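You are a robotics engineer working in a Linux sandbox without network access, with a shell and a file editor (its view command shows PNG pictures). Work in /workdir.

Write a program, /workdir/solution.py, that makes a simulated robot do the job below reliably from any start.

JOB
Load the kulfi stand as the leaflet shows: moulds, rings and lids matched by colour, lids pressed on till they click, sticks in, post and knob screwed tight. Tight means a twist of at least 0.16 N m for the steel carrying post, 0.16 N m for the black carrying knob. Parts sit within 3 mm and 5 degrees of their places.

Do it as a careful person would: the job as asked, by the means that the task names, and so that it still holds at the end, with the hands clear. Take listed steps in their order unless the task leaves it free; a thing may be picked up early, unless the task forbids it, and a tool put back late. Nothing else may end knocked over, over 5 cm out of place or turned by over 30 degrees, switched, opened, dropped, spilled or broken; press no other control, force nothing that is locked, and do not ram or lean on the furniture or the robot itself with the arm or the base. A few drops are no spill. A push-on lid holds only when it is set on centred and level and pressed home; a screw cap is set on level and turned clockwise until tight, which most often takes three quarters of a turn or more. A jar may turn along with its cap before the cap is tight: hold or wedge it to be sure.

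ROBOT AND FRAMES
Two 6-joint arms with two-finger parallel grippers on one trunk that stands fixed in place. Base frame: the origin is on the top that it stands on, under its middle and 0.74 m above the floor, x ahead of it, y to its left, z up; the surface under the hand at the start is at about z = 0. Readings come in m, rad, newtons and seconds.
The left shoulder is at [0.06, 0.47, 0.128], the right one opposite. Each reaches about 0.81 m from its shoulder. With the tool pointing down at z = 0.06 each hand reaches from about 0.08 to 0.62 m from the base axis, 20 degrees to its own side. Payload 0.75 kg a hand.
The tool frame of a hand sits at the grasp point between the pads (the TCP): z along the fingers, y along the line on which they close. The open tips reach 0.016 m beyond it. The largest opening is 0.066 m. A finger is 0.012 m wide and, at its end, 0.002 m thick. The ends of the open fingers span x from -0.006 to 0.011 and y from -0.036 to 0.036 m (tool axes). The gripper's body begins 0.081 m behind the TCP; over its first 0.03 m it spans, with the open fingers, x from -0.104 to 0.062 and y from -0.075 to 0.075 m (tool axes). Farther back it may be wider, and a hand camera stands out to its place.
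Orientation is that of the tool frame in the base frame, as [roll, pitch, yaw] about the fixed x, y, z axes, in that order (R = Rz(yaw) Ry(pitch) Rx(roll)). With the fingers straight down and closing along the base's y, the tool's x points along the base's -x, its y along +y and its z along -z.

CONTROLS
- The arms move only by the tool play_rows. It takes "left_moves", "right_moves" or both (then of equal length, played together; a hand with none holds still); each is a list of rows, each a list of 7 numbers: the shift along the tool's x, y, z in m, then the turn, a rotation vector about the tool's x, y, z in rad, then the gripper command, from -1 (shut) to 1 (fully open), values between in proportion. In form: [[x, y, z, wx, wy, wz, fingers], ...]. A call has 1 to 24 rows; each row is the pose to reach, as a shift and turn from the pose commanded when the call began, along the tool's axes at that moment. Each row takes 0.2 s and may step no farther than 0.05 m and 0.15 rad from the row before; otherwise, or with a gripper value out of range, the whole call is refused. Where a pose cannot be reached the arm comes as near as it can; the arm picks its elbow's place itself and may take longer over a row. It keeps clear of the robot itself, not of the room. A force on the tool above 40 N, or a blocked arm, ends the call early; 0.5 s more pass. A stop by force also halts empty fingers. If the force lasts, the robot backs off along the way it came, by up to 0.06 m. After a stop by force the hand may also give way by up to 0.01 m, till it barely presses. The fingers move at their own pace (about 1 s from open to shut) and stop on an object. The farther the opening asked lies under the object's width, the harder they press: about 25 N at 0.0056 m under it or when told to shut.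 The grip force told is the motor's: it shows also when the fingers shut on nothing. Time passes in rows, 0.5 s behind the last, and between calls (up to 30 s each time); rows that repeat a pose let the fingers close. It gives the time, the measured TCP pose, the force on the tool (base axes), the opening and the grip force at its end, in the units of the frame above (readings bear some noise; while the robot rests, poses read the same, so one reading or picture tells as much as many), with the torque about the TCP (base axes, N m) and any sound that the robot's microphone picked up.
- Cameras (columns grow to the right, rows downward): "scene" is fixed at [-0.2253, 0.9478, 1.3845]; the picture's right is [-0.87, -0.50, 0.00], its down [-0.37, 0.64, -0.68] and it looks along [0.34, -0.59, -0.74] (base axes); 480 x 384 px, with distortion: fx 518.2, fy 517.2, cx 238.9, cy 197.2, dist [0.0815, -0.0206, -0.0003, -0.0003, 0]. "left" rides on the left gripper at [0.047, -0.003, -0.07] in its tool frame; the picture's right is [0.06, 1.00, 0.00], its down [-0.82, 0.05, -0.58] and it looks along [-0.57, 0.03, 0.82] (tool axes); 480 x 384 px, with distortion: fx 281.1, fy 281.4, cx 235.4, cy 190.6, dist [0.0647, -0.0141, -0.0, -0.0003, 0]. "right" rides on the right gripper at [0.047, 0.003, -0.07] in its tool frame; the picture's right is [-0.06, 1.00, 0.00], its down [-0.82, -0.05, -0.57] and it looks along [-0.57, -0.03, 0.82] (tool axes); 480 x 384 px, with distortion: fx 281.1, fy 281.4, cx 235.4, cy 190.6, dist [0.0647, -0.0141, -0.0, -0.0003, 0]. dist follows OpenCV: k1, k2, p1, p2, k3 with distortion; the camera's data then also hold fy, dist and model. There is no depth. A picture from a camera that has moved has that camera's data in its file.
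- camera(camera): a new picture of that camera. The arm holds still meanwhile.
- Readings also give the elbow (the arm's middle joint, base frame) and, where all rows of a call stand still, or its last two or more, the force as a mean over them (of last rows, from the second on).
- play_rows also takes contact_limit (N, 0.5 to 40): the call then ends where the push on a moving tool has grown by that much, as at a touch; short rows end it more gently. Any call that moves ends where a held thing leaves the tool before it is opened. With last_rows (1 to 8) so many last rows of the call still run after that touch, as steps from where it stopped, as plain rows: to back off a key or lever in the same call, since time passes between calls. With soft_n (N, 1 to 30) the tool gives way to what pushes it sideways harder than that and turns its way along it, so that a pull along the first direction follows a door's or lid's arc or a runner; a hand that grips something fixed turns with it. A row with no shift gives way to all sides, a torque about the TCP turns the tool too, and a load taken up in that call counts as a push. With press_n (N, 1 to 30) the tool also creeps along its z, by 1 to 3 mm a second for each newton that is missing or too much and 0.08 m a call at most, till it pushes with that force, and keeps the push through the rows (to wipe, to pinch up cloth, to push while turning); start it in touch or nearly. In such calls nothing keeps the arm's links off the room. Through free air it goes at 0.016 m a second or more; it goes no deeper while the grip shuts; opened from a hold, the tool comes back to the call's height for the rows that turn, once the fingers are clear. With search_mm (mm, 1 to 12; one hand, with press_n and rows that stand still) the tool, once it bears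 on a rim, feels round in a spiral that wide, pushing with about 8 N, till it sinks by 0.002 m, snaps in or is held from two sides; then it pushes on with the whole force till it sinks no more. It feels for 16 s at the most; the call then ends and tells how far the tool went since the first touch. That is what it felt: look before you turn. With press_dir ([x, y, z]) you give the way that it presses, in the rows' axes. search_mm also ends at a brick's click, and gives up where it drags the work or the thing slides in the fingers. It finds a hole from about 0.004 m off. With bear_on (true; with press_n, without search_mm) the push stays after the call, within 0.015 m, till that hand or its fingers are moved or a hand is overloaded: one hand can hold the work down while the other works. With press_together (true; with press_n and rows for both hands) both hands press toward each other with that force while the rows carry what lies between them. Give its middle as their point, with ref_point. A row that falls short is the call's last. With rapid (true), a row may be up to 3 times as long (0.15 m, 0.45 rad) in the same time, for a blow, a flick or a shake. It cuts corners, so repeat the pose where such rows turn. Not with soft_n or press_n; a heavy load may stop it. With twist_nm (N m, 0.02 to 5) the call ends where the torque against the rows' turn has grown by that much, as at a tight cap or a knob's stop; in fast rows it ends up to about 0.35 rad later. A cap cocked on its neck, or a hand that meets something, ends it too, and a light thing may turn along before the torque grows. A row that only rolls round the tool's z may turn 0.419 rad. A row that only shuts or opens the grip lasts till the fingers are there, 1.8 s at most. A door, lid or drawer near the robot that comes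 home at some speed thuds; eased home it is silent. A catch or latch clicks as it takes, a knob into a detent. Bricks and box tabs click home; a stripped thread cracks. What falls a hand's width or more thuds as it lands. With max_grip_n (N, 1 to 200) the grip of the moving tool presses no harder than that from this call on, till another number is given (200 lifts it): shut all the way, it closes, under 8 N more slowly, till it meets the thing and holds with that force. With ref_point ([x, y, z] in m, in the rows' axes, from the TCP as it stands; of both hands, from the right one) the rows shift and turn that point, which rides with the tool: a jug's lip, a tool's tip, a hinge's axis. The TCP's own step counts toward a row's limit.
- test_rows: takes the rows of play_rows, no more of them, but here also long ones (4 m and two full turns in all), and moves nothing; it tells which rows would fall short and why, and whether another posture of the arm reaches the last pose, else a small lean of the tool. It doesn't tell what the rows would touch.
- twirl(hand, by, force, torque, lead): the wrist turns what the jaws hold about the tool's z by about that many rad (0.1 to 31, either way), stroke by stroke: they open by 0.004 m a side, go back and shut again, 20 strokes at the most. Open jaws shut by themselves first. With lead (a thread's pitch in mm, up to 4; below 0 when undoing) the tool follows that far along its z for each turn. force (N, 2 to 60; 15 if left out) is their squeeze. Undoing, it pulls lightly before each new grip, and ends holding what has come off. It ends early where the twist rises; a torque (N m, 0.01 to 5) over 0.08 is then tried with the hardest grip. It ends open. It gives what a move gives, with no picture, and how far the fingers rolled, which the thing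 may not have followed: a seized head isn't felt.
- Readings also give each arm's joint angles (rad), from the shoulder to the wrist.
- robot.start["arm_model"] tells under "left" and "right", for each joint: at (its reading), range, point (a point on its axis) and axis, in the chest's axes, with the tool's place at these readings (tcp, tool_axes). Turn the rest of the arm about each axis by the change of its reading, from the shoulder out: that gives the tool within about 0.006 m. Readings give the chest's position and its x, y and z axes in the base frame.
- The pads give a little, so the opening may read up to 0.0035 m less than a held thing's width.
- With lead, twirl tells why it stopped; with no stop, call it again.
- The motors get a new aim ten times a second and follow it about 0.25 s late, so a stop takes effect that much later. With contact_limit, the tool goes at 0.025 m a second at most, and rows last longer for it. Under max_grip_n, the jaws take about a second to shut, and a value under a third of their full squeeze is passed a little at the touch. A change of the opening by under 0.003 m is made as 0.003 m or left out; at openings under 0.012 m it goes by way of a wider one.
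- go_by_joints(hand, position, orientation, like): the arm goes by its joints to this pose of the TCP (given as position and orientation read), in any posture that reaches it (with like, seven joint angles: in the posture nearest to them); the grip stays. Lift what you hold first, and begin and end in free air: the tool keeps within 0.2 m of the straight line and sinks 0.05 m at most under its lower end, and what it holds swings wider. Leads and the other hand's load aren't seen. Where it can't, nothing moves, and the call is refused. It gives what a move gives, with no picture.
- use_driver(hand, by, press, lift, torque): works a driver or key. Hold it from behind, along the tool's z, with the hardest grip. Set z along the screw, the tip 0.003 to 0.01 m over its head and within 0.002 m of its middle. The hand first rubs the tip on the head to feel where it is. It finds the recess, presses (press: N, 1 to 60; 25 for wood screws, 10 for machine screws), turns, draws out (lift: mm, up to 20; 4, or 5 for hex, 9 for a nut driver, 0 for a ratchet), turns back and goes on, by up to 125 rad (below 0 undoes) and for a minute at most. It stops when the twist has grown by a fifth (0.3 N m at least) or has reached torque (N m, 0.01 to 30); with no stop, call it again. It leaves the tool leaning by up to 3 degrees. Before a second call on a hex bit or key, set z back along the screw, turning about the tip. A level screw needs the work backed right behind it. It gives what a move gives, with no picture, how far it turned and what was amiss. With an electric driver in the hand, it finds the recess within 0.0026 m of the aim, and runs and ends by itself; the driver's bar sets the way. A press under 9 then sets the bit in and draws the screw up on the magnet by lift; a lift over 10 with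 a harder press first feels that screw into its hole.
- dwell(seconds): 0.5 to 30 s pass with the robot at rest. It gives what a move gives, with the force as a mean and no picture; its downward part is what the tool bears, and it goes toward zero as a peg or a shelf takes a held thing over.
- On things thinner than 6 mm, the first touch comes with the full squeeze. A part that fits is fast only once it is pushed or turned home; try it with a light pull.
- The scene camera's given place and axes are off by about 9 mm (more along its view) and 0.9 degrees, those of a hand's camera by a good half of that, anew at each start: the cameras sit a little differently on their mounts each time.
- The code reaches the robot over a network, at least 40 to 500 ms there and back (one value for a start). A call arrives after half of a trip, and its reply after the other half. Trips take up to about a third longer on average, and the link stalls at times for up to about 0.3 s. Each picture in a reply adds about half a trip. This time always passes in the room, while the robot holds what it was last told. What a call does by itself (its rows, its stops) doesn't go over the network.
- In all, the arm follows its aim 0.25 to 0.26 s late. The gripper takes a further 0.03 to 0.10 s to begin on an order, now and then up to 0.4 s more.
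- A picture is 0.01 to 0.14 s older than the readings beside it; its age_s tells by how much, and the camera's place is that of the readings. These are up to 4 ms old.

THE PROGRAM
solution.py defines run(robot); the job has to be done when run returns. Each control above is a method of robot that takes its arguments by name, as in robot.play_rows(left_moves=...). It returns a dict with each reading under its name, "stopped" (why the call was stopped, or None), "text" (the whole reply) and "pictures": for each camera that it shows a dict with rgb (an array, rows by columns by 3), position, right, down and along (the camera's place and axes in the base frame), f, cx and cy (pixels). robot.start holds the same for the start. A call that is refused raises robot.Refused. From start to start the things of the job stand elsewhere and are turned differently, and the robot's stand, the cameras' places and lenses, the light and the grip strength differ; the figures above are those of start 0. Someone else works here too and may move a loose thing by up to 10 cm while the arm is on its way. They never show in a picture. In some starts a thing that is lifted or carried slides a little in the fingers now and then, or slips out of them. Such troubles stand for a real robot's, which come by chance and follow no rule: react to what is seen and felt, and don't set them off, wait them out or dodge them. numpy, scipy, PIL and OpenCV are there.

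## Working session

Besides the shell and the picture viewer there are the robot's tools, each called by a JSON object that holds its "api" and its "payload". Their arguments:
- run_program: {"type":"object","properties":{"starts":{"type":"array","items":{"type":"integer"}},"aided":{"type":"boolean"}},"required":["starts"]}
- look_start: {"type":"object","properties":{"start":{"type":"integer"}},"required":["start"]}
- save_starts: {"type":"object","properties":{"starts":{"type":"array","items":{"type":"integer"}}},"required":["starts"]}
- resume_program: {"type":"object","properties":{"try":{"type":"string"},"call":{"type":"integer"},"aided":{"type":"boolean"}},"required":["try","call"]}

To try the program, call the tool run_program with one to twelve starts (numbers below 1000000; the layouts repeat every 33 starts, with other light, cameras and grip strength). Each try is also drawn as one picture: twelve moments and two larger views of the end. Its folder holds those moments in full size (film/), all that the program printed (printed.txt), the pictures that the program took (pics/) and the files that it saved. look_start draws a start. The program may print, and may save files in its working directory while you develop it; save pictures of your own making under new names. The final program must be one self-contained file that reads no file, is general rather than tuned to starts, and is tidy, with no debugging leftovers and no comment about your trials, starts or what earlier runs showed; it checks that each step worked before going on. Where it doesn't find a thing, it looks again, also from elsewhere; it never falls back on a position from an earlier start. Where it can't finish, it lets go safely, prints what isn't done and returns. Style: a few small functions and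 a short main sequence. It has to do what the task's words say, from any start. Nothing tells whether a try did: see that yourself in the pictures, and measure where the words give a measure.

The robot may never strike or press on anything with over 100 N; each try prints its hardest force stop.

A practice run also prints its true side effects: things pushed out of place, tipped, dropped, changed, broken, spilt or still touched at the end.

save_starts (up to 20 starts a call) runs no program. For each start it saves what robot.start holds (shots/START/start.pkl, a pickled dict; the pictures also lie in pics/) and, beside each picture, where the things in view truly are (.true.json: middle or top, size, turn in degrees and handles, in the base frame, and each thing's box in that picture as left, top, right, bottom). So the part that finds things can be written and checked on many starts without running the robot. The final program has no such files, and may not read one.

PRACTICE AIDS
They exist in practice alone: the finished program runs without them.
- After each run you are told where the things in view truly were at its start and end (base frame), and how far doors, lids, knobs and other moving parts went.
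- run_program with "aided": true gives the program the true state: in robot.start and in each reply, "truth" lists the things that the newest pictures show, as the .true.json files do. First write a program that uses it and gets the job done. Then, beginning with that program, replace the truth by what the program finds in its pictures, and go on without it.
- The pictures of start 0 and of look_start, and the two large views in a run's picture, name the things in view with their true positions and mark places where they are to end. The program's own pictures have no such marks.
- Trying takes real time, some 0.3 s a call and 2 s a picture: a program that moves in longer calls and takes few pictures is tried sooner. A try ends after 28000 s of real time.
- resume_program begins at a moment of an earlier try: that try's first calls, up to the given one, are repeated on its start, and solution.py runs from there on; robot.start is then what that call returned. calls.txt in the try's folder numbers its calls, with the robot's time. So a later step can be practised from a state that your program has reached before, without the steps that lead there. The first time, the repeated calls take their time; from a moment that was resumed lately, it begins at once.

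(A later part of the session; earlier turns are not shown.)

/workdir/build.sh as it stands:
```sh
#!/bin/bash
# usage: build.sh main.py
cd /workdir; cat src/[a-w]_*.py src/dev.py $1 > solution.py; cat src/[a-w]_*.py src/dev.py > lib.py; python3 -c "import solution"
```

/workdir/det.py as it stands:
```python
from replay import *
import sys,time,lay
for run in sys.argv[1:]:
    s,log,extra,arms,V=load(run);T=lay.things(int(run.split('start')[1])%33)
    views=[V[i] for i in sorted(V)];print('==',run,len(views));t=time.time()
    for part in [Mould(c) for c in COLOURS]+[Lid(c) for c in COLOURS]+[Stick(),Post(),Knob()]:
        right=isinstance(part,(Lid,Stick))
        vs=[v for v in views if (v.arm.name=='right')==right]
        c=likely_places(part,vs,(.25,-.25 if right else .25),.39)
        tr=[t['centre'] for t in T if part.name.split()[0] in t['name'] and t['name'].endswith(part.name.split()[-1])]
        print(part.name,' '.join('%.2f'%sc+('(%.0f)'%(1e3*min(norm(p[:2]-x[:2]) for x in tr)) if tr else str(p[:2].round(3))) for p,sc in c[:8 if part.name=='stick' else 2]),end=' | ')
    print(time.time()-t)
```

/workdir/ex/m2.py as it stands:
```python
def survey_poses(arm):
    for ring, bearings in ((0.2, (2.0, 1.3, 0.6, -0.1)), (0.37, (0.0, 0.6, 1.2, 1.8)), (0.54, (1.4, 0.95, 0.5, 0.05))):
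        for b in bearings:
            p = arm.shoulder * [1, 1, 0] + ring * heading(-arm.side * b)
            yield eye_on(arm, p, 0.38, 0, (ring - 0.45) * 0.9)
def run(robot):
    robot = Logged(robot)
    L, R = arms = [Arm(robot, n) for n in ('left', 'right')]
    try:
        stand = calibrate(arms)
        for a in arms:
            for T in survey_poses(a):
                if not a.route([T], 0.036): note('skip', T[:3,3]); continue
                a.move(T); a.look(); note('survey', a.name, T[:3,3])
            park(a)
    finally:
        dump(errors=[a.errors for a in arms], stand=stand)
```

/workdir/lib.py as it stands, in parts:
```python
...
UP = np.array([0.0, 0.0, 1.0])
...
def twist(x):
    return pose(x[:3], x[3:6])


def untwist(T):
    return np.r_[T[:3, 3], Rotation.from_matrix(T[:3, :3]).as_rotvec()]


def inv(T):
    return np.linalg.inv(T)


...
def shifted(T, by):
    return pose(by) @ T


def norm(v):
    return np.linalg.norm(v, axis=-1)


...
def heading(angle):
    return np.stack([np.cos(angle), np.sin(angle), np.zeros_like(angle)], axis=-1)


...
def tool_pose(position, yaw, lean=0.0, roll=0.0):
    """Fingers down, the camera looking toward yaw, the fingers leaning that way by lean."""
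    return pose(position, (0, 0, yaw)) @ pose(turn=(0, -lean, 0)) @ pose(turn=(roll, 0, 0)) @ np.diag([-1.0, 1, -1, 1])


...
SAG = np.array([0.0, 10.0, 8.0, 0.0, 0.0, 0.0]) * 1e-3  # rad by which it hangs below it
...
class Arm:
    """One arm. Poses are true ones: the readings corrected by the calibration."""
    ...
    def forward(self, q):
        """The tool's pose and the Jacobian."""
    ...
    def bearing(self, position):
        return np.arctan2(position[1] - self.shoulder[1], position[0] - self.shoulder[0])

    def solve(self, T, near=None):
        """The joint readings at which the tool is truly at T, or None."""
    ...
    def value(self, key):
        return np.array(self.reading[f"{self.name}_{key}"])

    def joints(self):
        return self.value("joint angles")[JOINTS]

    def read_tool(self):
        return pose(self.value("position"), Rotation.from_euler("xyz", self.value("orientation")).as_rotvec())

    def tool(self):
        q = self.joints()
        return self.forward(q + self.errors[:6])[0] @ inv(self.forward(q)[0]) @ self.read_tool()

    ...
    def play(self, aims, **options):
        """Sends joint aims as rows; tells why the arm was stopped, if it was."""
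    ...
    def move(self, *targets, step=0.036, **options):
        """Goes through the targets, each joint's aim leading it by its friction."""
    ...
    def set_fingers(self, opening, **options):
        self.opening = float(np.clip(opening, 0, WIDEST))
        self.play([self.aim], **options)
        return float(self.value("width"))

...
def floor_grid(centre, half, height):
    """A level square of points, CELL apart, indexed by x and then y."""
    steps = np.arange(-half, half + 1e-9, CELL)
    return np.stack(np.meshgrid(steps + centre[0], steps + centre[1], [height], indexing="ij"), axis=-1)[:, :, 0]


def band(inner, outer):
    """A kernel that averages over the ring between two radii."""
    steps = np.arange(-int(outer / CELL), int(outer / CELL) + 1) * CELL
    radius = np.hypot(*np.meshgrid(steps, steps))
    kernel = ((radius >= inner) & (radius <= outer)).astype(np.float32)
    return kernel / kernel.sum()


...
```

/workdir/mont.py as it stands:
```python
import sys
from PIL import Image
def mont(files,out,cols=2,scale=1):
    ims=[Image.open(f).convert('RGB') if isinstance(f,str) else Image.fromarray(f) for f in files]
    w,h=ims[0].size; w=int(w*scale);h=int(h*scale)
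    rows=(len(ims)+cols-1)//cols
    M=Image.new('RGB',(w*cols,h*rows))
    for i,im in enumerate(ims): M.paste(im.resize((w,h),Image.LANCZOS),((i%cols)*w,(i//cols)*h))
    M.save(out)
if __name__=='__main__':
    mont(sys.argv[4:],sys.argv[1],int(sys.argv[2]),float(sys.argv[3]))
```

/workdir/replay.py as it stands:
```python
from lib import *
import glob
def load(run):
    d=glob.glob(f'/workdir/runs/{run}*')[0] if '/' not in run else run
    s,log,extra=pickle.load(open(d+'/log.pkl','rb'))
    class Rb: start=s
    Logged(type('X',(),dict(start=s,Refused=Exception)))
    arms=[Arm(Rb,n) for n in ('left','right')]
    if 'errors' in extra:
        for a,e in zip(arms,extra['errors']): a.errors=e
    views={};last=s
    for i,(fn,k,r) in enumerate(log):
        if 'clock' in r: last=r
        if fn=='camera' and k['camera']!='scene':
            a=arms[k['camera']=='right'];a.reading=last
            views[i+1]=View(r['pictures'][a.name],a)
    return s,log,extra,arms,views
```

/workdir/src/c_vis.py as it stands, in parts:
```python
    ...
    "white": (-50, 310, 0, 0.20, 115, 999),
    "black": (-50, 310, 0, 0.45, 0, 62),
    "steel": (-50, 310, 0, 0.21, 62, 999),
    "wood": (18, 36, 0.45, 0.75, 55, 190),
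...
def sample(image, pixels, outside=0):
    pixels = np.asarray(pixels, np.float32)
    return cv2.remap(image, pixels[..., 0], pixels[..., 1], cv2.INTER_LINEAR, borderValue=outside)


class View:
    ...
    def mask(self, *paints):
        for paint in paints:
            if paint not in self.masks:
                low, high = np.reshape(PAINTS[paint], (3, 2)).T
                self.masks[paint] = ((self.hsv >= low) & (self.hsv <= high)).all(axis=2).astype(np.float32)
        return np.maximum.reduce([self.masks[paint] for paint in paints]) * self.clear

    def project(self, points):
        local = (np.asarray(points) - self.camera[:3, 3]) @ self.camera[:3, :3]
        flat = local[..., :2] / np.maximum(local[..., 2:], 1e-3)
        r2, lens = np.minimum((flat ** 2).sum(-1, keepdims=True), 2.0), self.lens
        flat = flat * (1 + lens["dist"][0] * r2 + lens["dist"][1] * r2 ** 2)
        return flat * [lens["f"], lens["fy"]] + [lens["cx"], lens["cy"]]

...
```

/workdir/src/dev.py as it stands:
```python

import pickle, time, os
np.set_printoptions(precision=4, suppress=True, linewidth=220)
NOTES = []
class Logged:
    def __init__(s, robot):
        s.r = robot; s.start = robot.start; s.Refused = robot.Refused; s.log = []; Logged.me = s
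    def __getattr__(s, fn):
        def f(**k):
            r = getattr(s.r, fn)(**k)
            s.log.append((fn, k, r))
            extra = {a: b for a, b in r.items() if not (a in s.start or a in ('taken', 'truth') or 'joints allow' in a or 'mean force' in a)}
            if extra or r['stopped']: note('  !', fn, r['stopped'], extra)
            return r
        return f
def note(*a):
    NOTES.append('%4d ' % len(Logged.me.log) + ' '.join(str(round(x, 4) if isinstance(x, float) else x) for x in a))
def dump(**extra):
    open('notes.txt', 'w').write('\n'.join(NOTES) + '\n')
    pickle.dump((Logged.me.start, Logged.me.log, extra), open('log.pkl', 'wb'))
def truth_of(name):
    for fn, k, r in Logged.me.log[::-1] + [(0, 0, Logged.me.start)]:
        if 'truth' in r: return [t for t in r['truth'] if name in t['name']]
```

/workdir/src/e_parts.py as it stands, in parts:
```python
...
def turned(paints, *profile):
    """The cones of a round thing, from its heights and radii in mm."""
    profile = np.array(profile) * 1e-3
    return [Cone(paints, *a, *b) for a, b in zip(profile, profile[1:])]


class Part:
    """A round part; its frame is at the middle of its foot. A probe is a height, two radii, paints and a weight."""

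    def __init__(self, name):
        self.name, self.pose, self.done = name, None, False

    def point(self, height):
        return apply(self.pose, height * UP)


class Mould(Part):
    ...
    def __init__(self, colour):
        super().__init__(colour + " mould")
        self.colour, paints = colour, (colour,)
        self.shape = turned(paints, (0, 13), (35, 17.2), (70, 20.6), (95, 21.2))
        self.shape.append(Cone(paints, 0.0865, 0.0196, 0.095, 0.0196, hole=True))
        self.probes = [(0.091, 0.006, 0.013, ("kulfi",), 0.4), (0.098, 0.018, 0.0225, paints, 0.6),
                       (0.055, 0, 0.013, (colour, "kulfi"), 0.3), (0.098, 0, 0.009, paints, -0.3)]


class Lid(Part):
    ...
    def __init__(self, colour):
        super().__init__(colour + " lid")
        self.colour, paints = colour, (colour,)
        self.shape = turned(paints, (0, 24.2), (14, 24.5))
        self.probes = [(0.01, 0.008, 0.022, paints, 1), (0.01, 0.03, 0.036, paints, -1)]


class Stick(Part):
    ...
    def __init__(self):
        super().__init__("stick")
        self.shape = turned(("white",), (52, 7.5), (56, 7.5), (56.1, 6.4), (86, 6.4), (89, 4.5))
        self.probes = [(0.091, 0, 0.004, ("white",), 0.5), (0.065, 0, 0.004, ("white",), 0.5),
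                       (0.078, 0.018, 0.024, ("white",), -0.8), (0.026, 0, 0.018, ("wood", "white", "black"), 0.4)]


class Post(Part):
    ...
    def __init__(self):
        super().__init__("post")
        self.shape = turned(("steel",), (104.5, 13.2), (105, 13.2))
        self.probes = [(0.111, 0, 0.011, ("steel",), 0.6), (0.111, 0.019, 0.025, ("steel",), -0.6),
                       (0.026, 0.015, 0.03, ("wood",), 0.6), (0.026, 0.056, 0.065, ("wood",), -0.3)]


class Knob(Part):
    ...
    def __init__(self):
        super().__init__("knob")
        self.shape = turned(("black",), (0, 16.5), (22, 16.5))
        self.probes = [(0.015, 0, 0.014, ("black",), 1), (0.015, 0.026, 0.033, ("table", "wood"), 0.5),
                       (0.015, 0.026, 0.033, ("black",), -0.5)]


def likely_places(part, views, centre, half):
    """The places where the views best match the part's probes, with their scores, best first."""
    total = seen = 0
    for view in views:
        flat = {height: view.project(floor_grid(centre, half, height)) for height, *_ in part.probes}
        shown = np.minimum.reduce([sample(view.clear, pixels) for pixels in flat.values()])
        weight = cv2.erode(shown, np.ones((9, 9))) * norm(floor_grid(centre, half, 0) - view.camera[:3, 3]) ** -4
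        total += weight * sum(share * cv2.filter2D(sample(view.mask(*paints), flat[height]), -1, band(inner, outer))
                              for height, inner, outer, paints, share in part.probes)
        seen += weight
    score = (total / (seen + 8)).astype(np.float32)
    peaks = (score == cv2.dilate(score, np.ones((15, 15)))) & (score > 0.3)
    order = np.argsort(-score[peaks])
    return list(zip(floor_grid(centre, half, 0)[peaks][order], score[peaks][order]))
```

View /workdir/v/a.png

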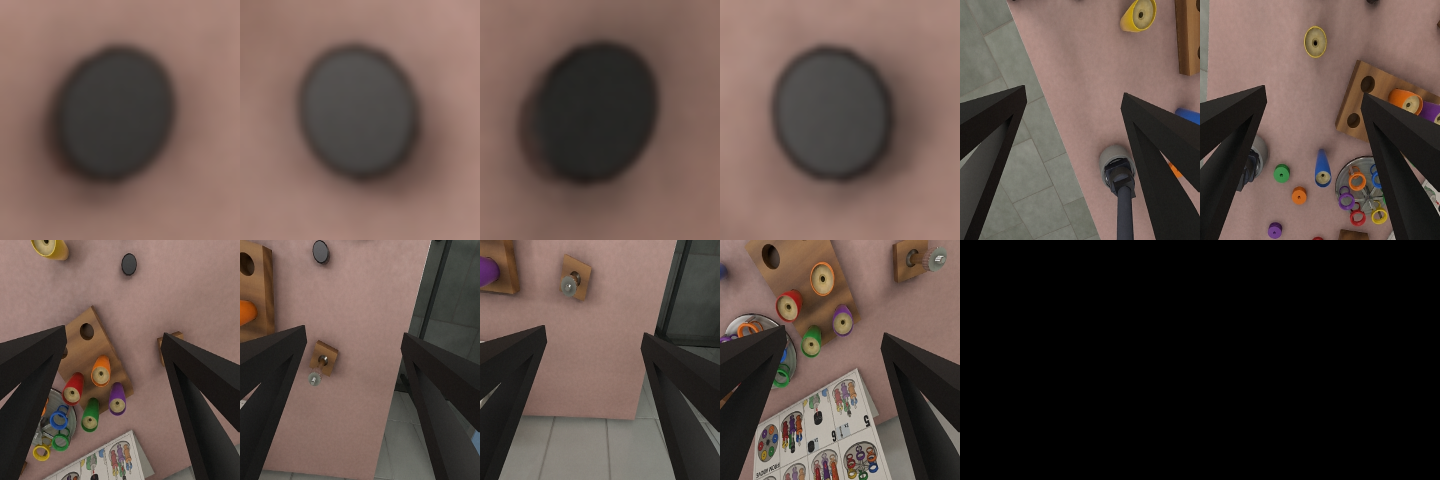

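```bash
cd /workdir && python3 - <<'E'
p='src/c_vis.py';s=open(p).read()
s=s.replace('''    "black": (-50, 310, 0, 0.45, 0, 62),
''','''    "black": (-50, 310, 0, 0.40, 0, 58),
    "grey": (-50, 310, 0, 0.17, 0, 120),
''')
open(p,'w').write(s)
p='src/e_parts.py';s=open(p).read()
import re
s=s.replace('A probe is a height, two radii, paints and a weight.','A probe: a height, two radii, paints, and if they show there.')
s=s.replace('''[(0.091, 0.006, 0.013, ("kulfi",), 0.4), (0.098, 0.018, 0.0225, paints, 0.6),
                       (0.055, 0, 0.013, (colour, "kulfi"), 0.3), (0.098, 0, 0.009, paints, -0.3)]''','''[(0.091, 0.006, 0.013, ("kulfi",), True), (0.098, 0.018, 0.0225, paints, True),
                       (0.055, 0, 0.013, (colour, "kulfi"), True)]''')
s=s.replace('[(0.01, 0.008, 0.022, paints, 1), (0.01, 0.03, 0.036, paints, -1)]','[(0.01, 0.014, 0.022, paints, True), (0.012, 0.007, 0.014, paints, True),\n                       (0.01, 0.03, 0.036, paints, False)]')
s=s.replace('''[(0.091, 0, 0.004, ("white",), 0.5), (0.065, 0, 0.004, ("white",), 0.5),
                       (0.078, 0.018, 0.024, ("white",), -0.8), (0.026, 0, 0.018, ("wood", "white", "black"), 0.4)]''','''[(0.091, 0, 0.004, ("white",), True), (0.065, 0, 0.004, ("white",), True),
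                       (0.078, 0.018, 0.024, ("white",), False), (0.026, 0.012, 0.024, ("wood",), True)]''')
s=s.replace('''[(0.111, 0, 0.011, ("steel",), 0.6), (0.111, 0.019, 0.025, ("steel",), -0.6),
                       (0.026, 0.015, 0.03, ("wood",), 0.6), (0.026, 0.056, 0.065, ("wood",), -0.3)]''','''[(0.111, 0, 0.011, ("steel",), True), (0.111, 0.019, 0.025, ("steel",), False),
                       (0.026, 0.015, 0.03, ("wood",), True), (0.026, 0.056, 0.065, ("wood",), False)]''')
s=s.replace('''turned(("black",), (0, 16.5), (22, 16.5))''','''turned(("black", "grey"), (0, 16.5), (22, 16.5))''')
s=s.replace('''[(0.015, 0, 0.014, ("black",), 1), (0.015, 0.026, 0.033, ("table", "wood"), 0.5),
                       (0.015, 0.026, 0.033, ("black",), -0.5)]''','''[(0.018, 0, 0.015, ("black", "grey"), True), (0.015, 0.026, 0.033, ("table", "wood"), True),
                       (0.015, 0.024, 0.03, ("black", "grey"), False)]''')
a=s.index('def likely_places')
s=s[:a]+'''def likely_places(part, views, centre, half):
    """The places where the views best match the part's probes, with their scores, best first."""
    floor, total, seen = floor_grid(centre, half, 0), 0, 0
    for view in views:
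        match, shown = 1, 1
        for height, inner, outer, paints, wanted in part.probes:
            pixels = view.project(floor + height * UP)
            share = cv2.filter2D(sample(view.mask(*paints), pixels), -1, band(inner, outer))
            match, shown = match * (share if wanted else 1 - share), shown * sample(view.clear, pixels)
        weight = cv2.erode(shown, np.ones((9, 9))) * norm(floor - view.camera[:3, 3]) ** -4
        total, seen = total + weight * match, seen + weight
    score = (total / (seen + 8)).astype(np.float32)
    peaks = (score == cv2.dilate(score, np.ones((15, 15)))) & (score > 0.05)
    order = np.argsort(-score[peaks])
    return list(zip(floor[peaks][order], score[peaks][order]))
'''
open(p,'w').write(s)
E
./build.sh ex/m2.py; python3 det.py 007_start1 007_start9 007_start15 007_start18 007_start24 007_start29
```

```text
== 007_start1 44
red mould 0.42(2) | yellow mould 0.34(4) | green mould 0.58(2) | blue mould 0.30(4) | orange mould 0.41(1) | purple mould 0.19(1) | red lid 0.93(1) 0.22(195) | yellow lid 0.91(0) 0.22(380) | green lid 0.87(2) 0.20(343) | blue lid 0.90(2) 0.22(488) | orange lid 0.91[ 0.175 -0.085] 0.13[0.322 0.047] | purple lid 0.93[ 0.127 -0.235] 0.13[ 0.319 -0.025] | stick 0.76(3) 0.73(6) 0.73(2) 0.73(2) 0.72(55) 0.69(1) | post 0.77[0.406 0.43 ] 0.14[0.373 0.151] | knob 0.79[0.205 0.409] 0.33[-0.14 -0.14] | 15.930419206619263
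== 007_start9 44
red mould 0.31(1) | yellow mould 0.34(3) | green mould 0.28(1) | blue mould 0.17(3) | orange mould 0.55(2) | purple mould 0.23(2) | red lid 0.94(0) 0.22(229) | yellow lid 0.93(3) 0.25(471) | green lid 0.95(1) 0.19(271) | blue lid 0.87[ 0.367 -0.373] 0.30[0.436 0.14 ] | orange lid 0.95[ 0.367 -0.148] 0.14[0.367 0.095] | purple lid 0.91[ 0.067 -0.136] 0.15[0.361 0.047] | stick 0.77(1) 0.75(1) 0.75(3) 0.74(2) 0.73(1) 0.63(3) 0.07(115) 0.05(148) | post 0.77[0.553 0.448] 0.17[ 0.499 -0.113] | knob 0.92[0.295 0.418] 0.23[0.58  0.451] | 13.173384666442871
== 007_start15 44
red mould 0.30(9) | yellow mould 0.60(7) | green mould 0.43(6) | blue mould 0.12(8) | orange mould 0.60(5) | purple mould 0.25(5) | red lid 0.92(6) 0.44(397) | yellow lid 0.91(3) 0.25(376) | green lid 0.93(7) 0.22(292) | blue lid 0.93[ 0.265 -0.388] 0.20[0.382 0.005] | orange lid 0.79[ 0.268 -0.226] 0.15[ 0.319 -0.025] | purple lid 0.93[ 0.271 -0.307] 0.17[ 0.313 -0.097] | stick 0.79(9) 0.75(6) 0.71(5) 0.69(5) 0.65(5) 0.63(8) 0.33(394) | post 0.68[0.472 0.343] 0.11[0.526 0.172] | knob 0.92[0.277 0.424] 0.24[0.346 0.019] | 12.506756067276001
== 007_start18 44
red mould 0.23(2) | yellow mould 0.07(3) | green mould 0.25(6) | blue mould 0.09(6) | orange mould 0.29(4) | purple mould 0.17(3) | red lid 0.93(6) 0.24(248) | yellow lid 0.89(8) 0.25(517) | green lid 0.96(3) 0.27(308) | blue lid 0.90[ 0.346 -0.358] | orange lid 0.90[ 0.388 -0.106] 0.17[0.346 0.104] | purple lid 0.93[ 0.301 -0.127] 0.17[0.361 0.029] | stick 0.79(3) 0.77(4) 0.76(2) 0.75(3) 0.69(2) 0.52(3) 0.11(49) | post 0.75[0.553 0.454] 0.19[ 0.52  -0.095] | knob 0.90[0.238 0.442] 0.27[0.58  0.454] | 14.663457155227661
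== 007_start24 48
red mould 0.32(1) | yellow mould 0.34(5) | green mould 0.46(2) | blue mould 0.18(1) | orange mould 0.28(2) | purple mould 0.20(1) | red lid 0.91(5) 0.22(173) | yellow lid 0.92(8) 0.27(327) | green lid 0.91(5) 0.48(496) | blue lid 0.91[ 0.376 -0.424] 0.19[0.247 0.005] | orange lid 0.95[ 0.184 -0.229] 0.13[ 0.187 -0.025] | purple lid 0.89[ 0.052 -0.241] 0.13[ 0.175 -0.097] | stick 0.81(7) 0.79(5) 0.77(2) 0.76(6) 0.75(4) 0.69(7) | post 0.78[0.442 0.352] 0.05[0.19  0.094] | knob 0.92[0.193 0.34 ] 0.38[0.523 0.346] | 15.955015897750854
== 007_start29 44
red mould 0.33(1) | yellow mould 0.35(6) | green mould 0.35(1) | blue mould 0.27(3) | orange mould 0.22(5) | purple mould 0.19[0.406 0.274] | red lid 0.92(3) 0.20(311) | yellow lid 0.78(2) 0.16(373) | green lid 0.93(2) 0.22(189) | blue lid 0.91[ 0.265 -0.397] 0.20[ 0.316 -0.055] | orange lid 0.95(1) 0.14(181) | purple lid 0.91[ 0.214 -0.307] 0.14[0.325 0.068] | stick 0.77(1) 0.77(4) 0.76(2) 0.75(4) 0.74(2) 0.69(4) 0.17(39) 0.06(255) | post 0.75[0.448 0.397] 0.14[0.295 0.148] | knob 0.90[0.316 0.415] 0.22[0.481 0.37 ] | 15.117521047592163
```

```bash
cd /workdir && cat > kp.py <<'E'
from replay import *
import sys
for run in sys.argv[1:]:
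  s,log,extra,arms,V=load(run)
  for a in arms:
    a.errors=np.zeros(12);a.reading=s
    C=a.read_tool();q=a.joints();X=[];Y=[];prev=None
    aim=q-SAG;C=a.forward(aim)[0]
    for fn,k,r in log:
        if fn=='play_rows' and a.name+'_moves' in k:
            C=C@twist(np.array(k[a.name+'_moves'][-1][:6]));a.reading=r;q=a.joints()
            aim=q.copy()
            for _ in range(5):
                T,J=a.forward(aim);aim=aim+np.linalg.solve(J,np.r_[C[:3,3]-T[:3,3],untwist(C@inv(T))[3:]])
            J=a.forward(q)[1];tau=J.T@np.r_[a.value('contact_force'),a.value('torque')]
            if prev is not None and np.abs(q-prev[2]).max()<0.15: X.append(aim-q-prev[0]);Y.append(tau-prev[1])
            prev=(aim-q,tau,q)
    X=np.array(X);Y=np.array(Y)
    print(a.name,len(X),'kp',-(X*Y).sum(0)/(X*X).sum(0),'corr',(X*Y).sum(0)/np.sqrt((X*X).sum(0)*(Y*Y).sum(0)),'rms',np.sqrt((X*X).mean(0))*1e3)
E
python3 kp.py 006; python3 - <<'E'
from replay import *
from mont import mont
# side and top rectified views of pole and leaflet
s,log,extra,arms,V=load('007_start18')
ims=[]
for i in (61,80,67,65,88,57):
    im=V[i].lens['rgb'].copy()
    for z,c in ((0,(0,255,0)),(0.05,(0,255,255)),(0.1,(255,255,0)),(0.15,(255,128,0)),(0.2,(255,0,0)),(0.25,(255,0,255))):
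        P=V[i].project(np.array([-.02,0,z])+0.06*heading(np.linspace(0,6.3,30)));cv2.polylines(im,[P.astype(np.int32)],False,c)
    for x,z,c in ((0.6,0,(0,255,0)),(0.65,0.1,(255,255,0)),(0.7,0.2,(255,0,0))):
        P=V[i].project([(x,y,z) for y in np.linspace(-.1,.4,11)]);[cv2.circle(im,tuple(p.astype(int).tolist()),2,c,-1) for p in P]
    ims.append(im)
mont(ims,'v/a.png',3)
E
```

```text
left 61 kp [ 23.1717  27.6956 134.7287  10.9603   7.7584   5.9118] corr [-0.1321 -0.3637 -0.7095 -0.2768 -0.0497 -0.6038] rms [1.8387 8.205  5.9611 4.366  4.8268 7.4082]
right 32 kp [ 26.0735  37.3693 159.9417  10.5963  14.9747   5.3124] corr [-0.1126 -0.6287 -0.5336 -0.2018 -0.15   -0.4341] rms [1.1981 6.3978 2.3805 2.8801 3.862  5.7754]
```

View /workdir/v/a.png

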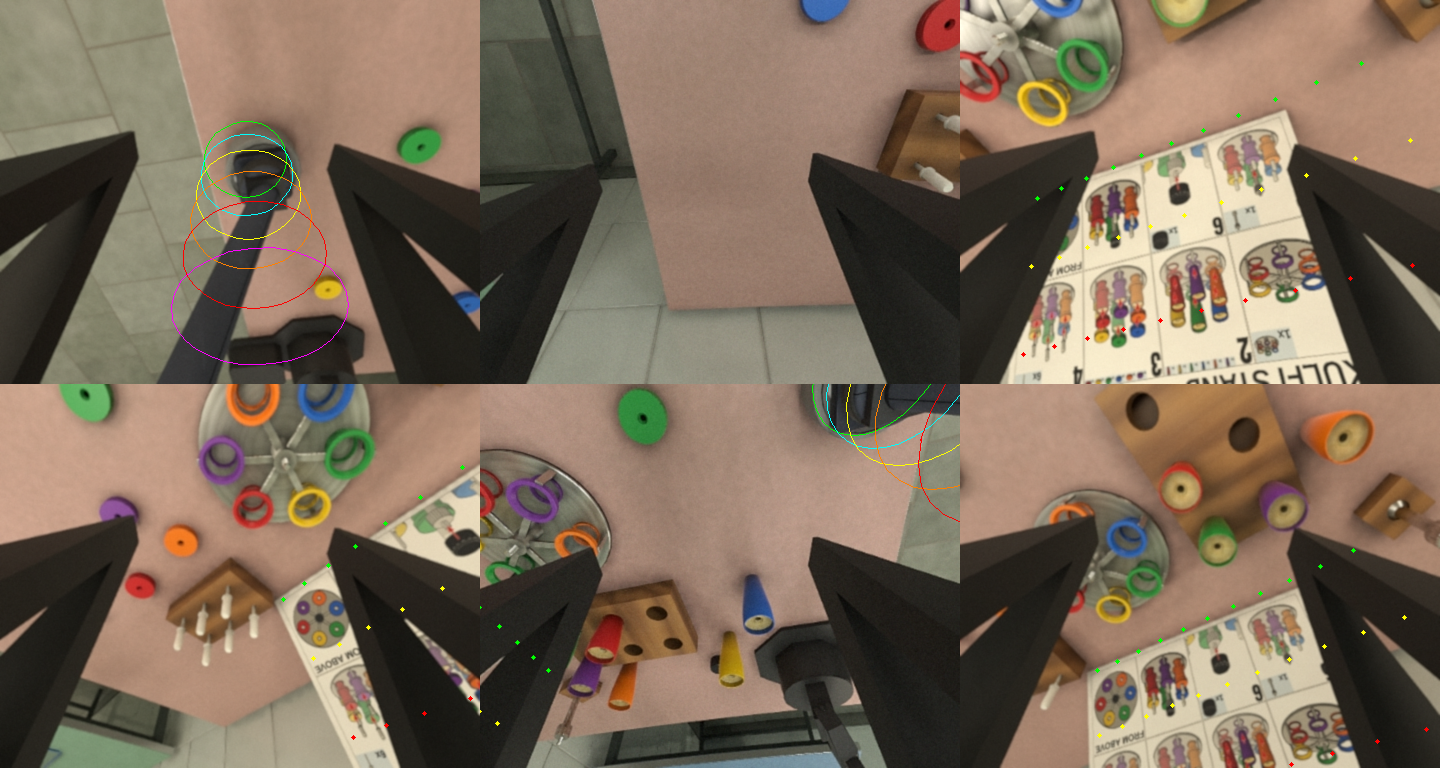

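```bash
cd /workdir && cat > ex/m3.py <<'E'
GAINS = np.array([43, 265, 227, 10.4, 37, 10.4])
def run(robot):
    robot = Logged(robot)
    L, R = arms = [Arm(robot, n) for n in ('left', 'right')]
    try:
        L.errors = np.r_[np.radians([-0.4942,-0.0283,0.0826,-0.4979,0.97,-1.1652]), np.zeros(6)]
        L.set_fingers(0)
        for p, lean in (((0.16,0.04),0.6),((0.28,0.45),0.5)):
            p = np.array([*p,0.02])
            T = tool_pose(p, L.bearing(p), lean)
            L.move(shifted(L.tool(),0.04*UP) if L.tool()[2,3]>0.1 else shifted(L.tool(),0.18*UP)); L.move(shifted(T,0.18*UP)); L.move(shifted(T,0.01*UP)); L.move(shifted(T,-0.004*UP),step=0.01)
            aim0, q0 = L.aim.copy(), L.joints(); T0=L.tool(); cur=aim0
            J = L.forward(q0)[1]; side=heading(L.bearing(p)+np.pi/2)
            for F in (-5*UP,-10*UP,-20*UP,-20*UP+5*side,-20*UP-5*side,-25*UP,-10*UP,0*UP):
                aim = aim0 + J[:3].T@F/GAINS
                L.aim=cur; L.play([(aim+cur)/2,aim,aim,aim,aim]); cur=aim
                w=np.r_[L.value('mean force'),L.value('torque')]
                note(F, 'read', w.round(2), 'tau', (L.forward(L.joints())[1].T@w).round(2), 'lag', ((aim-L.joints())*1e3).round(1), 'moved', (np.r_[L.tool()[:3,3]-T0[:3,3], untwist(L.tool()@inv(T0))[3:]]*1e3).round(1))
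            L.aim=cur
        L.move(shifted(L.tool(),0.1*UP))
    finally:
        dump(errors=[a.errors for a in arms])
E
sed -i "s/if extra or r\['stopped'\]/if extra or r['stopped']/" src/dev.py; ./build.sh ex/m3.py
```

```text
(no output)
```

{"api": "run_program", "payload": {"starts": [0]}}

```text
start 0: the program crashed; ended at 2 s after 1 calls; force stops 0; side effects: none; picture: runs/008_start0/film.png
truly, at the start (base frame, m): kulfi stand middle [0.343, -0.012, 0.034], turned -90.0 degrees; red kulfi mould middle [0.413, 0.149, 0.054], turned -88.0 degrees; kulfi stick middle [0.489, -0.252, 0.051], turned -113.0 degrees; yellow kulfi mould middle [0.333, 0.28, 0.048], turned 24.0 degrees; kulfi stick middle [0.468, -0.302, 0.051], turned -113.0 degrees; green kulfi mould middle [0.488, 0.153, 0.054], turned -88.0 degrees; kulfi stick middle [0.446, -0.353, 0.051], turned -113.0 degrees; blue kulfi mould middle [0.167, 0.2, 0.048], turned -6.0 degrees; kulfi stick middle [0.545, -0.275, 0.051], turned -113.0 degrees; orange kulfi mould middle [0.41, 0.229, 0.054], turned -88.0 degrees; kulfi stick middle [0.523, -0.326, 0.051], turned -113.0 degrees; purple kulfi mould middle [0.485, 0.232, 0.054], turned -88.0 degrees; kulfi stick middle [0.501, -0.376, 0.051], turned -113.0 degrees; red mould lid middle [0.349, -0.324, 0.007], turned -21.0 degrees; yellow mould lid middle [0.221, -0.396, 0.007], turned -75.0 degrees; green mould lid middle [0.109, -0.129, 0.007], turned -42.0 degrees
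truly, at the end (base frame, m): kulfi stand middle [0.343, -0.012, 0.034], turned -90.0 degrees; red kulfi mould middle [0.413, 0.149, 0.054], turned -88.0 degrees; kulfi stick middle [0.489, -0.252, 0.051], turned -113.0 degrees; yellow kulfi mould middle [0.333, 0.28, 0.048], turned 24.0 degrees; kulfi stick middle [0.468, -0.302, 0.051], turned -113.0 degrees; green kulfi mould middle [0.488, 0.153, 0.054], turned -88.0 degrees; kulfi stick middle [0.446, -0.353, 0.051], turned -113.0 degrees; blue kulfi mould middle [0.167, 0.2, 0.048], turned -6.0 degrees; kulfi stick middle [0.545, -0.275, 0.051], turned -113.0 degrees; orange kulfi mould middle [0.41, 0.229, 0.054], turned -88.0 degrees; kulfi stick middle [0.523, -0.326, 0.051], turned -113.0 degrees; purple kulfi mould middle [0.485, 0.232, 0.054], turned -88.0 degrees; kulfi stick middle [0.501, -0.376, 0.051], turned -113.0 degrees; red mould lid middle [0.349, -0.324, 0.007], turned -21.0 degrees; yellow mould lid middle [0.221, -0.396, 0.007], turned -75.0 degrees; green mould lid middle [0.109, -0.129, 0.007], turned -42.0 degrees
Traceback (most recent call last):
  File "solution.py", line 697, in run
    L.move(shifted(L.tool(),0.04*UP) if L.tool()[2,3]>0.1 else shifted(L.tool(),0.18*UP)); L.move(shifted(T,0.18*UP)); L.move(shifted(T,0.01*UP)); L.move(shifted(T,-0.004*UP),step=0.01)
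    ~~~~~~^^^^^^^^^^^^^^^^^^^^^^^^^^^^^^^^^^^^^^^^^^^^^^^^^^^^^^^^^^^^^^^^^^^^^^^^^^^^^^^
  File "solution.py", line 201, in move
    raise Trouble(f"the {self.name} arm cannot reach")
<run_path>.Trouble: the left arm cannot reach
```

```bash
cd /workdir && cat $(ls -d runs/*|tail -1)/notes.txt
```

```text
(no output)
```

```bash
cd /workdir && python3 - <<'E'
p='ex/m3.py';s=open(p).read()
s=s.replace("L.move(shifted(L.tool(),0.04*UP) if L.tool()[2,3]>0.1 else shifted(L.tool(),0.18*UP)); ","L.tool()[2,3]>0.1 or L.move(shifted(L.tool(),0.18*UP)); ")
open(p,'w').write(s)
E
./build.sh ex/m3.py
```

```text
(no output)
```

{"api": "run_program", "payload": {"starts": [0]}}

```text
start 0: the program crashed; ended at 39 s after 22 calls; force stops 1, the hardest at 49 N; side effects: none; picture: runs/009_start0/film.png
truly, at the start (base frame, m): kulfi stand middle [0.343, -0.012, 0.034], turned -90.0 degrees; red kulfi mould middle [0.413, 0.149, 0.054], turned -88.0 degrees; kulfi stick middle [0.489, -0.252, 0.051], turned -113.0 degrees; yellow kulfi mould middle [0.333, 0.28, 0.048], turned 24.0 degrees; kulfi stick middle [0.468, -0.302, 0.051], turned -113.0 degrees; green kulfi mould middle [0.488, 0.153, 0.054], turned -88.0 degrees; kulfi stick middle [0.446, -0.353, 0.051], turned -113.0 degrees; blue kulfi mould middle [0.167, 0.2, 0.048], turned -6.0 degrees; kulfi stick middle [0.545, -0.275, 0.051], turned -113.0 degrees; orange kulfi mould middle [0.41, 0.229, 0.054], turned -88.0 degrees; kulfi stick middle [0.523, -0.326, 0.051], turned -113.0 degrees; purple kulfi mould middle [0.485, 0.232, 0.054], turned -88.0 degrees; kulfi stick middle [0.501, -0.376, 0.051], turned -113.0 degrees; red mould lid middle [0.349, -0.324, 0.007], turned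 -21.0 degrees; yellow mould lid middle [0.221, -0.396, 0.007], turned -75.0 degrees; green mould lid middle [0.109, -0.129, 0.007], turned -42.0 degrees
truly, at the end (base frame, m): kulfi stand middle [0.343, -0.012, 0.034], turned -90.0 degrees; red kulfi mould middle [0.413, 0.149, 0.054], turned -88.0 degrees; kulfi stick middle [0.489, -0.252, 0.051], turned -113.0 degrees; yellow kulfi mould middle [0.333, 0.28, 0.048], turned 24.0 degrees; kulfi stick middle [0.468, -0.302, 0.051], turned -113.0 degrees; green kulfi mould middle [0.488, 0.153, 0.054], turned -88.0 degrees; kulfi stick middle [0.446, -0.353, 0.051], turned -113.0 degrees; blue kulfi mould middle [0.167, 0.2, 0.048], turned -6.0 degrees; kulfi stick middle [0.545, -0.275, 0.051], turned -113.0 degrees; orange kulfi mould middle [0.41, 0.229, 0.054], turned -88.0 degrees; kulfi stick middle [0.523, -0.326, 0.051], turned -113.0 degrees; purple kulfi mould middle [0.485, 0.232, 0.054], turned -88.0 degrees; kulfi stick middle [0.501, -0.376, 0.051], turned -113.0 degrees; red mould lid middle [0.349, -0.324, 0.007], turned -21.0 degrees; yellow mould lid middle [0.221, -0.396, 0.007], turned -75.0 degrees; green mould lid middle [0.109, -0.129, 0.007], turned -42.0 degrees
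Traceback (most recent call last):
  File "solution.py", line 703, in run
    w=np.r_[L.value('mean force'),L.value('torque')]
            ~~~~~~~^^^^^^^^^^^^^^
  File "solution.py", line 139, in value
    return np.array(self.reading[f"{self.name}_{key}"])
                    ~~~~~~~~~~~~^^^^^^^^^^^^^^^^^^^^^^
KeyError: 'left_mean force'
```

```bash
cd /workdir && cat $(ls -d runs/*|tail -1)/notes.txt
```

```text
   5 [-0. -0. -5.] read [-2.3   7.89 19.2   0.3   0.07  0.02] tau [ 0.23 -7.34 -2.62  0.03 -0.59  0.02] lag [ -7.8  10.1   3.9  34.2  13.8 -38.8] moved [-0.1  0.  -0.1 -0.1 -3.8  1.6]
   6 [ -0.  -0. -10.] read [-1.6   4.71 18.54 -0.07  0.    0.04] tau [ 0.21 -7.8  -4.07  0.05 -1.42  0.04] lag [ -7.8  18.5  16.9  39.2  22.5 -43.8] moved [-0.2 -0.2 -0.1  5.  -3.5  0.3]
   7 [ -0.  -0. -20.] read [ 0.05 -2.87 22.46 -0.39 -0.04  0.01] tau [  0.24 -10.68  -8.6    0.03  -3.44   0.04] lag [ -9.8  33.2  31.9  41.2  49.8 -47.8] moved [-0.3 -0.2  0.   5.7 -2.5  2.7]
   8 [  4.87     1.1326 -20.    ] read [-7.99 -1.97 26.06 -0.35  0.16 -0.02] tau [  3.68 -11.92  -8.66   0.34  -3.35   0.12] lag [-59.5  33.3  32.    2.1  49.  -17.8] moved [-0.2  0.  -0.1  7.2  0.   0.3]
   9 [ -4.87    -1.1326 -20.    ] read [ 5.96  3.16 27.54 -0.2  -0.18 -0.03] tau [ -2.86 -12.3   -8.29  -0.26  -3.15  -0.1 ] lag [ 46.8  33.2  33.8 -13.7  46.7  22.2] moved [-0.3 -0.3  0.1  6.3  3.8 -3.4]
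  10 [ -0.  -0. -25.] read [-0.37 -2.29 29.44 -0.35 -0.06  0.05] tau [  0.33 -13.68 -10.52   0.08  -4.07   0.05] lag [-5.8 41.6 42.9 -5.8 55.5  3.2] moved [-0.3 -0.3  0.  10.6  3.  -3. ]
  11 [ -0.  -0. -10.] read [-2.9   5.66 23.5   0.22  0.08 -0.04] tau [ 0.76 -9.56 -4.85  0.04 -1.43 -0.01] lag [ -4.8  16.5  21.9 -26.8   8.5  24.2] moved [-0.1 -0.   0.   9.9  5.6 -1.9]
  12 [0. 0. 0.] read [-3.79 12.06 17.14  0.4   0.13  0.02] tau [ 0.47 -5.87 -0.19  0.07  0.48  0.04] lag [ -4.8   1.7   0.9 -12.8  -5.9   6.2] moved [ 0.2  0.1  0.  -0.7  2.5  2.1]
  16   ! play_rows stopped in row 3 (left hand): the force on the tool passed its limit at 49 N (the readings are from after the stop); the commanded pose is now the measured one {'stops so far': '1, the hardest at 49 N', 'stopped in row 3 (left hand)': 'the force on the tool passed its limit at 49 N (the readings are from after the stop); the commanded pose is now the measured one'}
  17   ! play_rows None {'stops so far': '1, the hardest at 49 N'}
  17 [-0. -0. -5.] read [ 3.48 -0.06  1.79 -0.01 -0.14  0.01] tau [-0.07 -0.91 -2.07 -0.01 -0.92  0.01] lag [ -8.1   5.9   1.7  29.7   5.6 -37. ] moved [-0.3  0.1  0.   5.   2.7 -1.3]
  18   ! play_rows None {'stops so far': '1, the hardest at 49 N'}
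  18 [ -0.  -0. -10.] read [ 6.16  0.31  3.8  -0.03 -0.26 -0.03] tau [-0.18 -1.76 -3.83 -0.06 -1.69 -0.02] lag [-10.1  12.1  10.   38.6  12.  -52. ] moved [-0.9 -0.1  0.   3.7  6.7  1.9]
  19   ! play_rows None {'stops so far': '1, the hardest at 49 N'}
  19 [ -0.  -0. -20.] read [11.53 -0.75  8.06 -0.06 -0.43  0.02] tau [-0.11 -3.46 -7.45  0.01 -3.23  0.03] lag [ -6.1  22.5  22.7   7.4  33.9 -12. ] moved [-1.4 -0.3 -0.1  3.4 10.8 -4.4]
  20   ! play_rows None {'stops so far': '1, the hardest at 49 N'}
  20 [  0.4527   4.9795 -20.    ] read [ 6.27 -7.25 14.29 -0.2  -0.4   0.05] tau [ 1.41 -4.33 -7.35  0.37 -3.02  0.12] lag [-29.1  22.5  24.8  -9.5  30.8  -5. ] moved [-1.7  0.9 -0.1  5.3 13.7 -4.4]
  21   ! play_rows None {'stops so far': '1, the hardest at 49 N'}
  21 [ -0.4527  -4.9795 -20.    ] read [ 7.27  7.54 16.55  0.18 -0.08  0.  ] tau [-1.82 -4.42 -7.45 -0.42 -2.78 -0.09] lag [ 19.8  22.5  24.6  37.3  29.1 -37. ] moved [-1.8  0.6 -0.   2.2 13.9  3.9]
  22   ! play_rows None {'left hand out of reach, approached as far as the arm can': "row 2 (row 2: the arm would meet the robot's body; short by 0.006 m and 0.017 rad)", 'stops so far': '1, the hardest at 49 N'}
```

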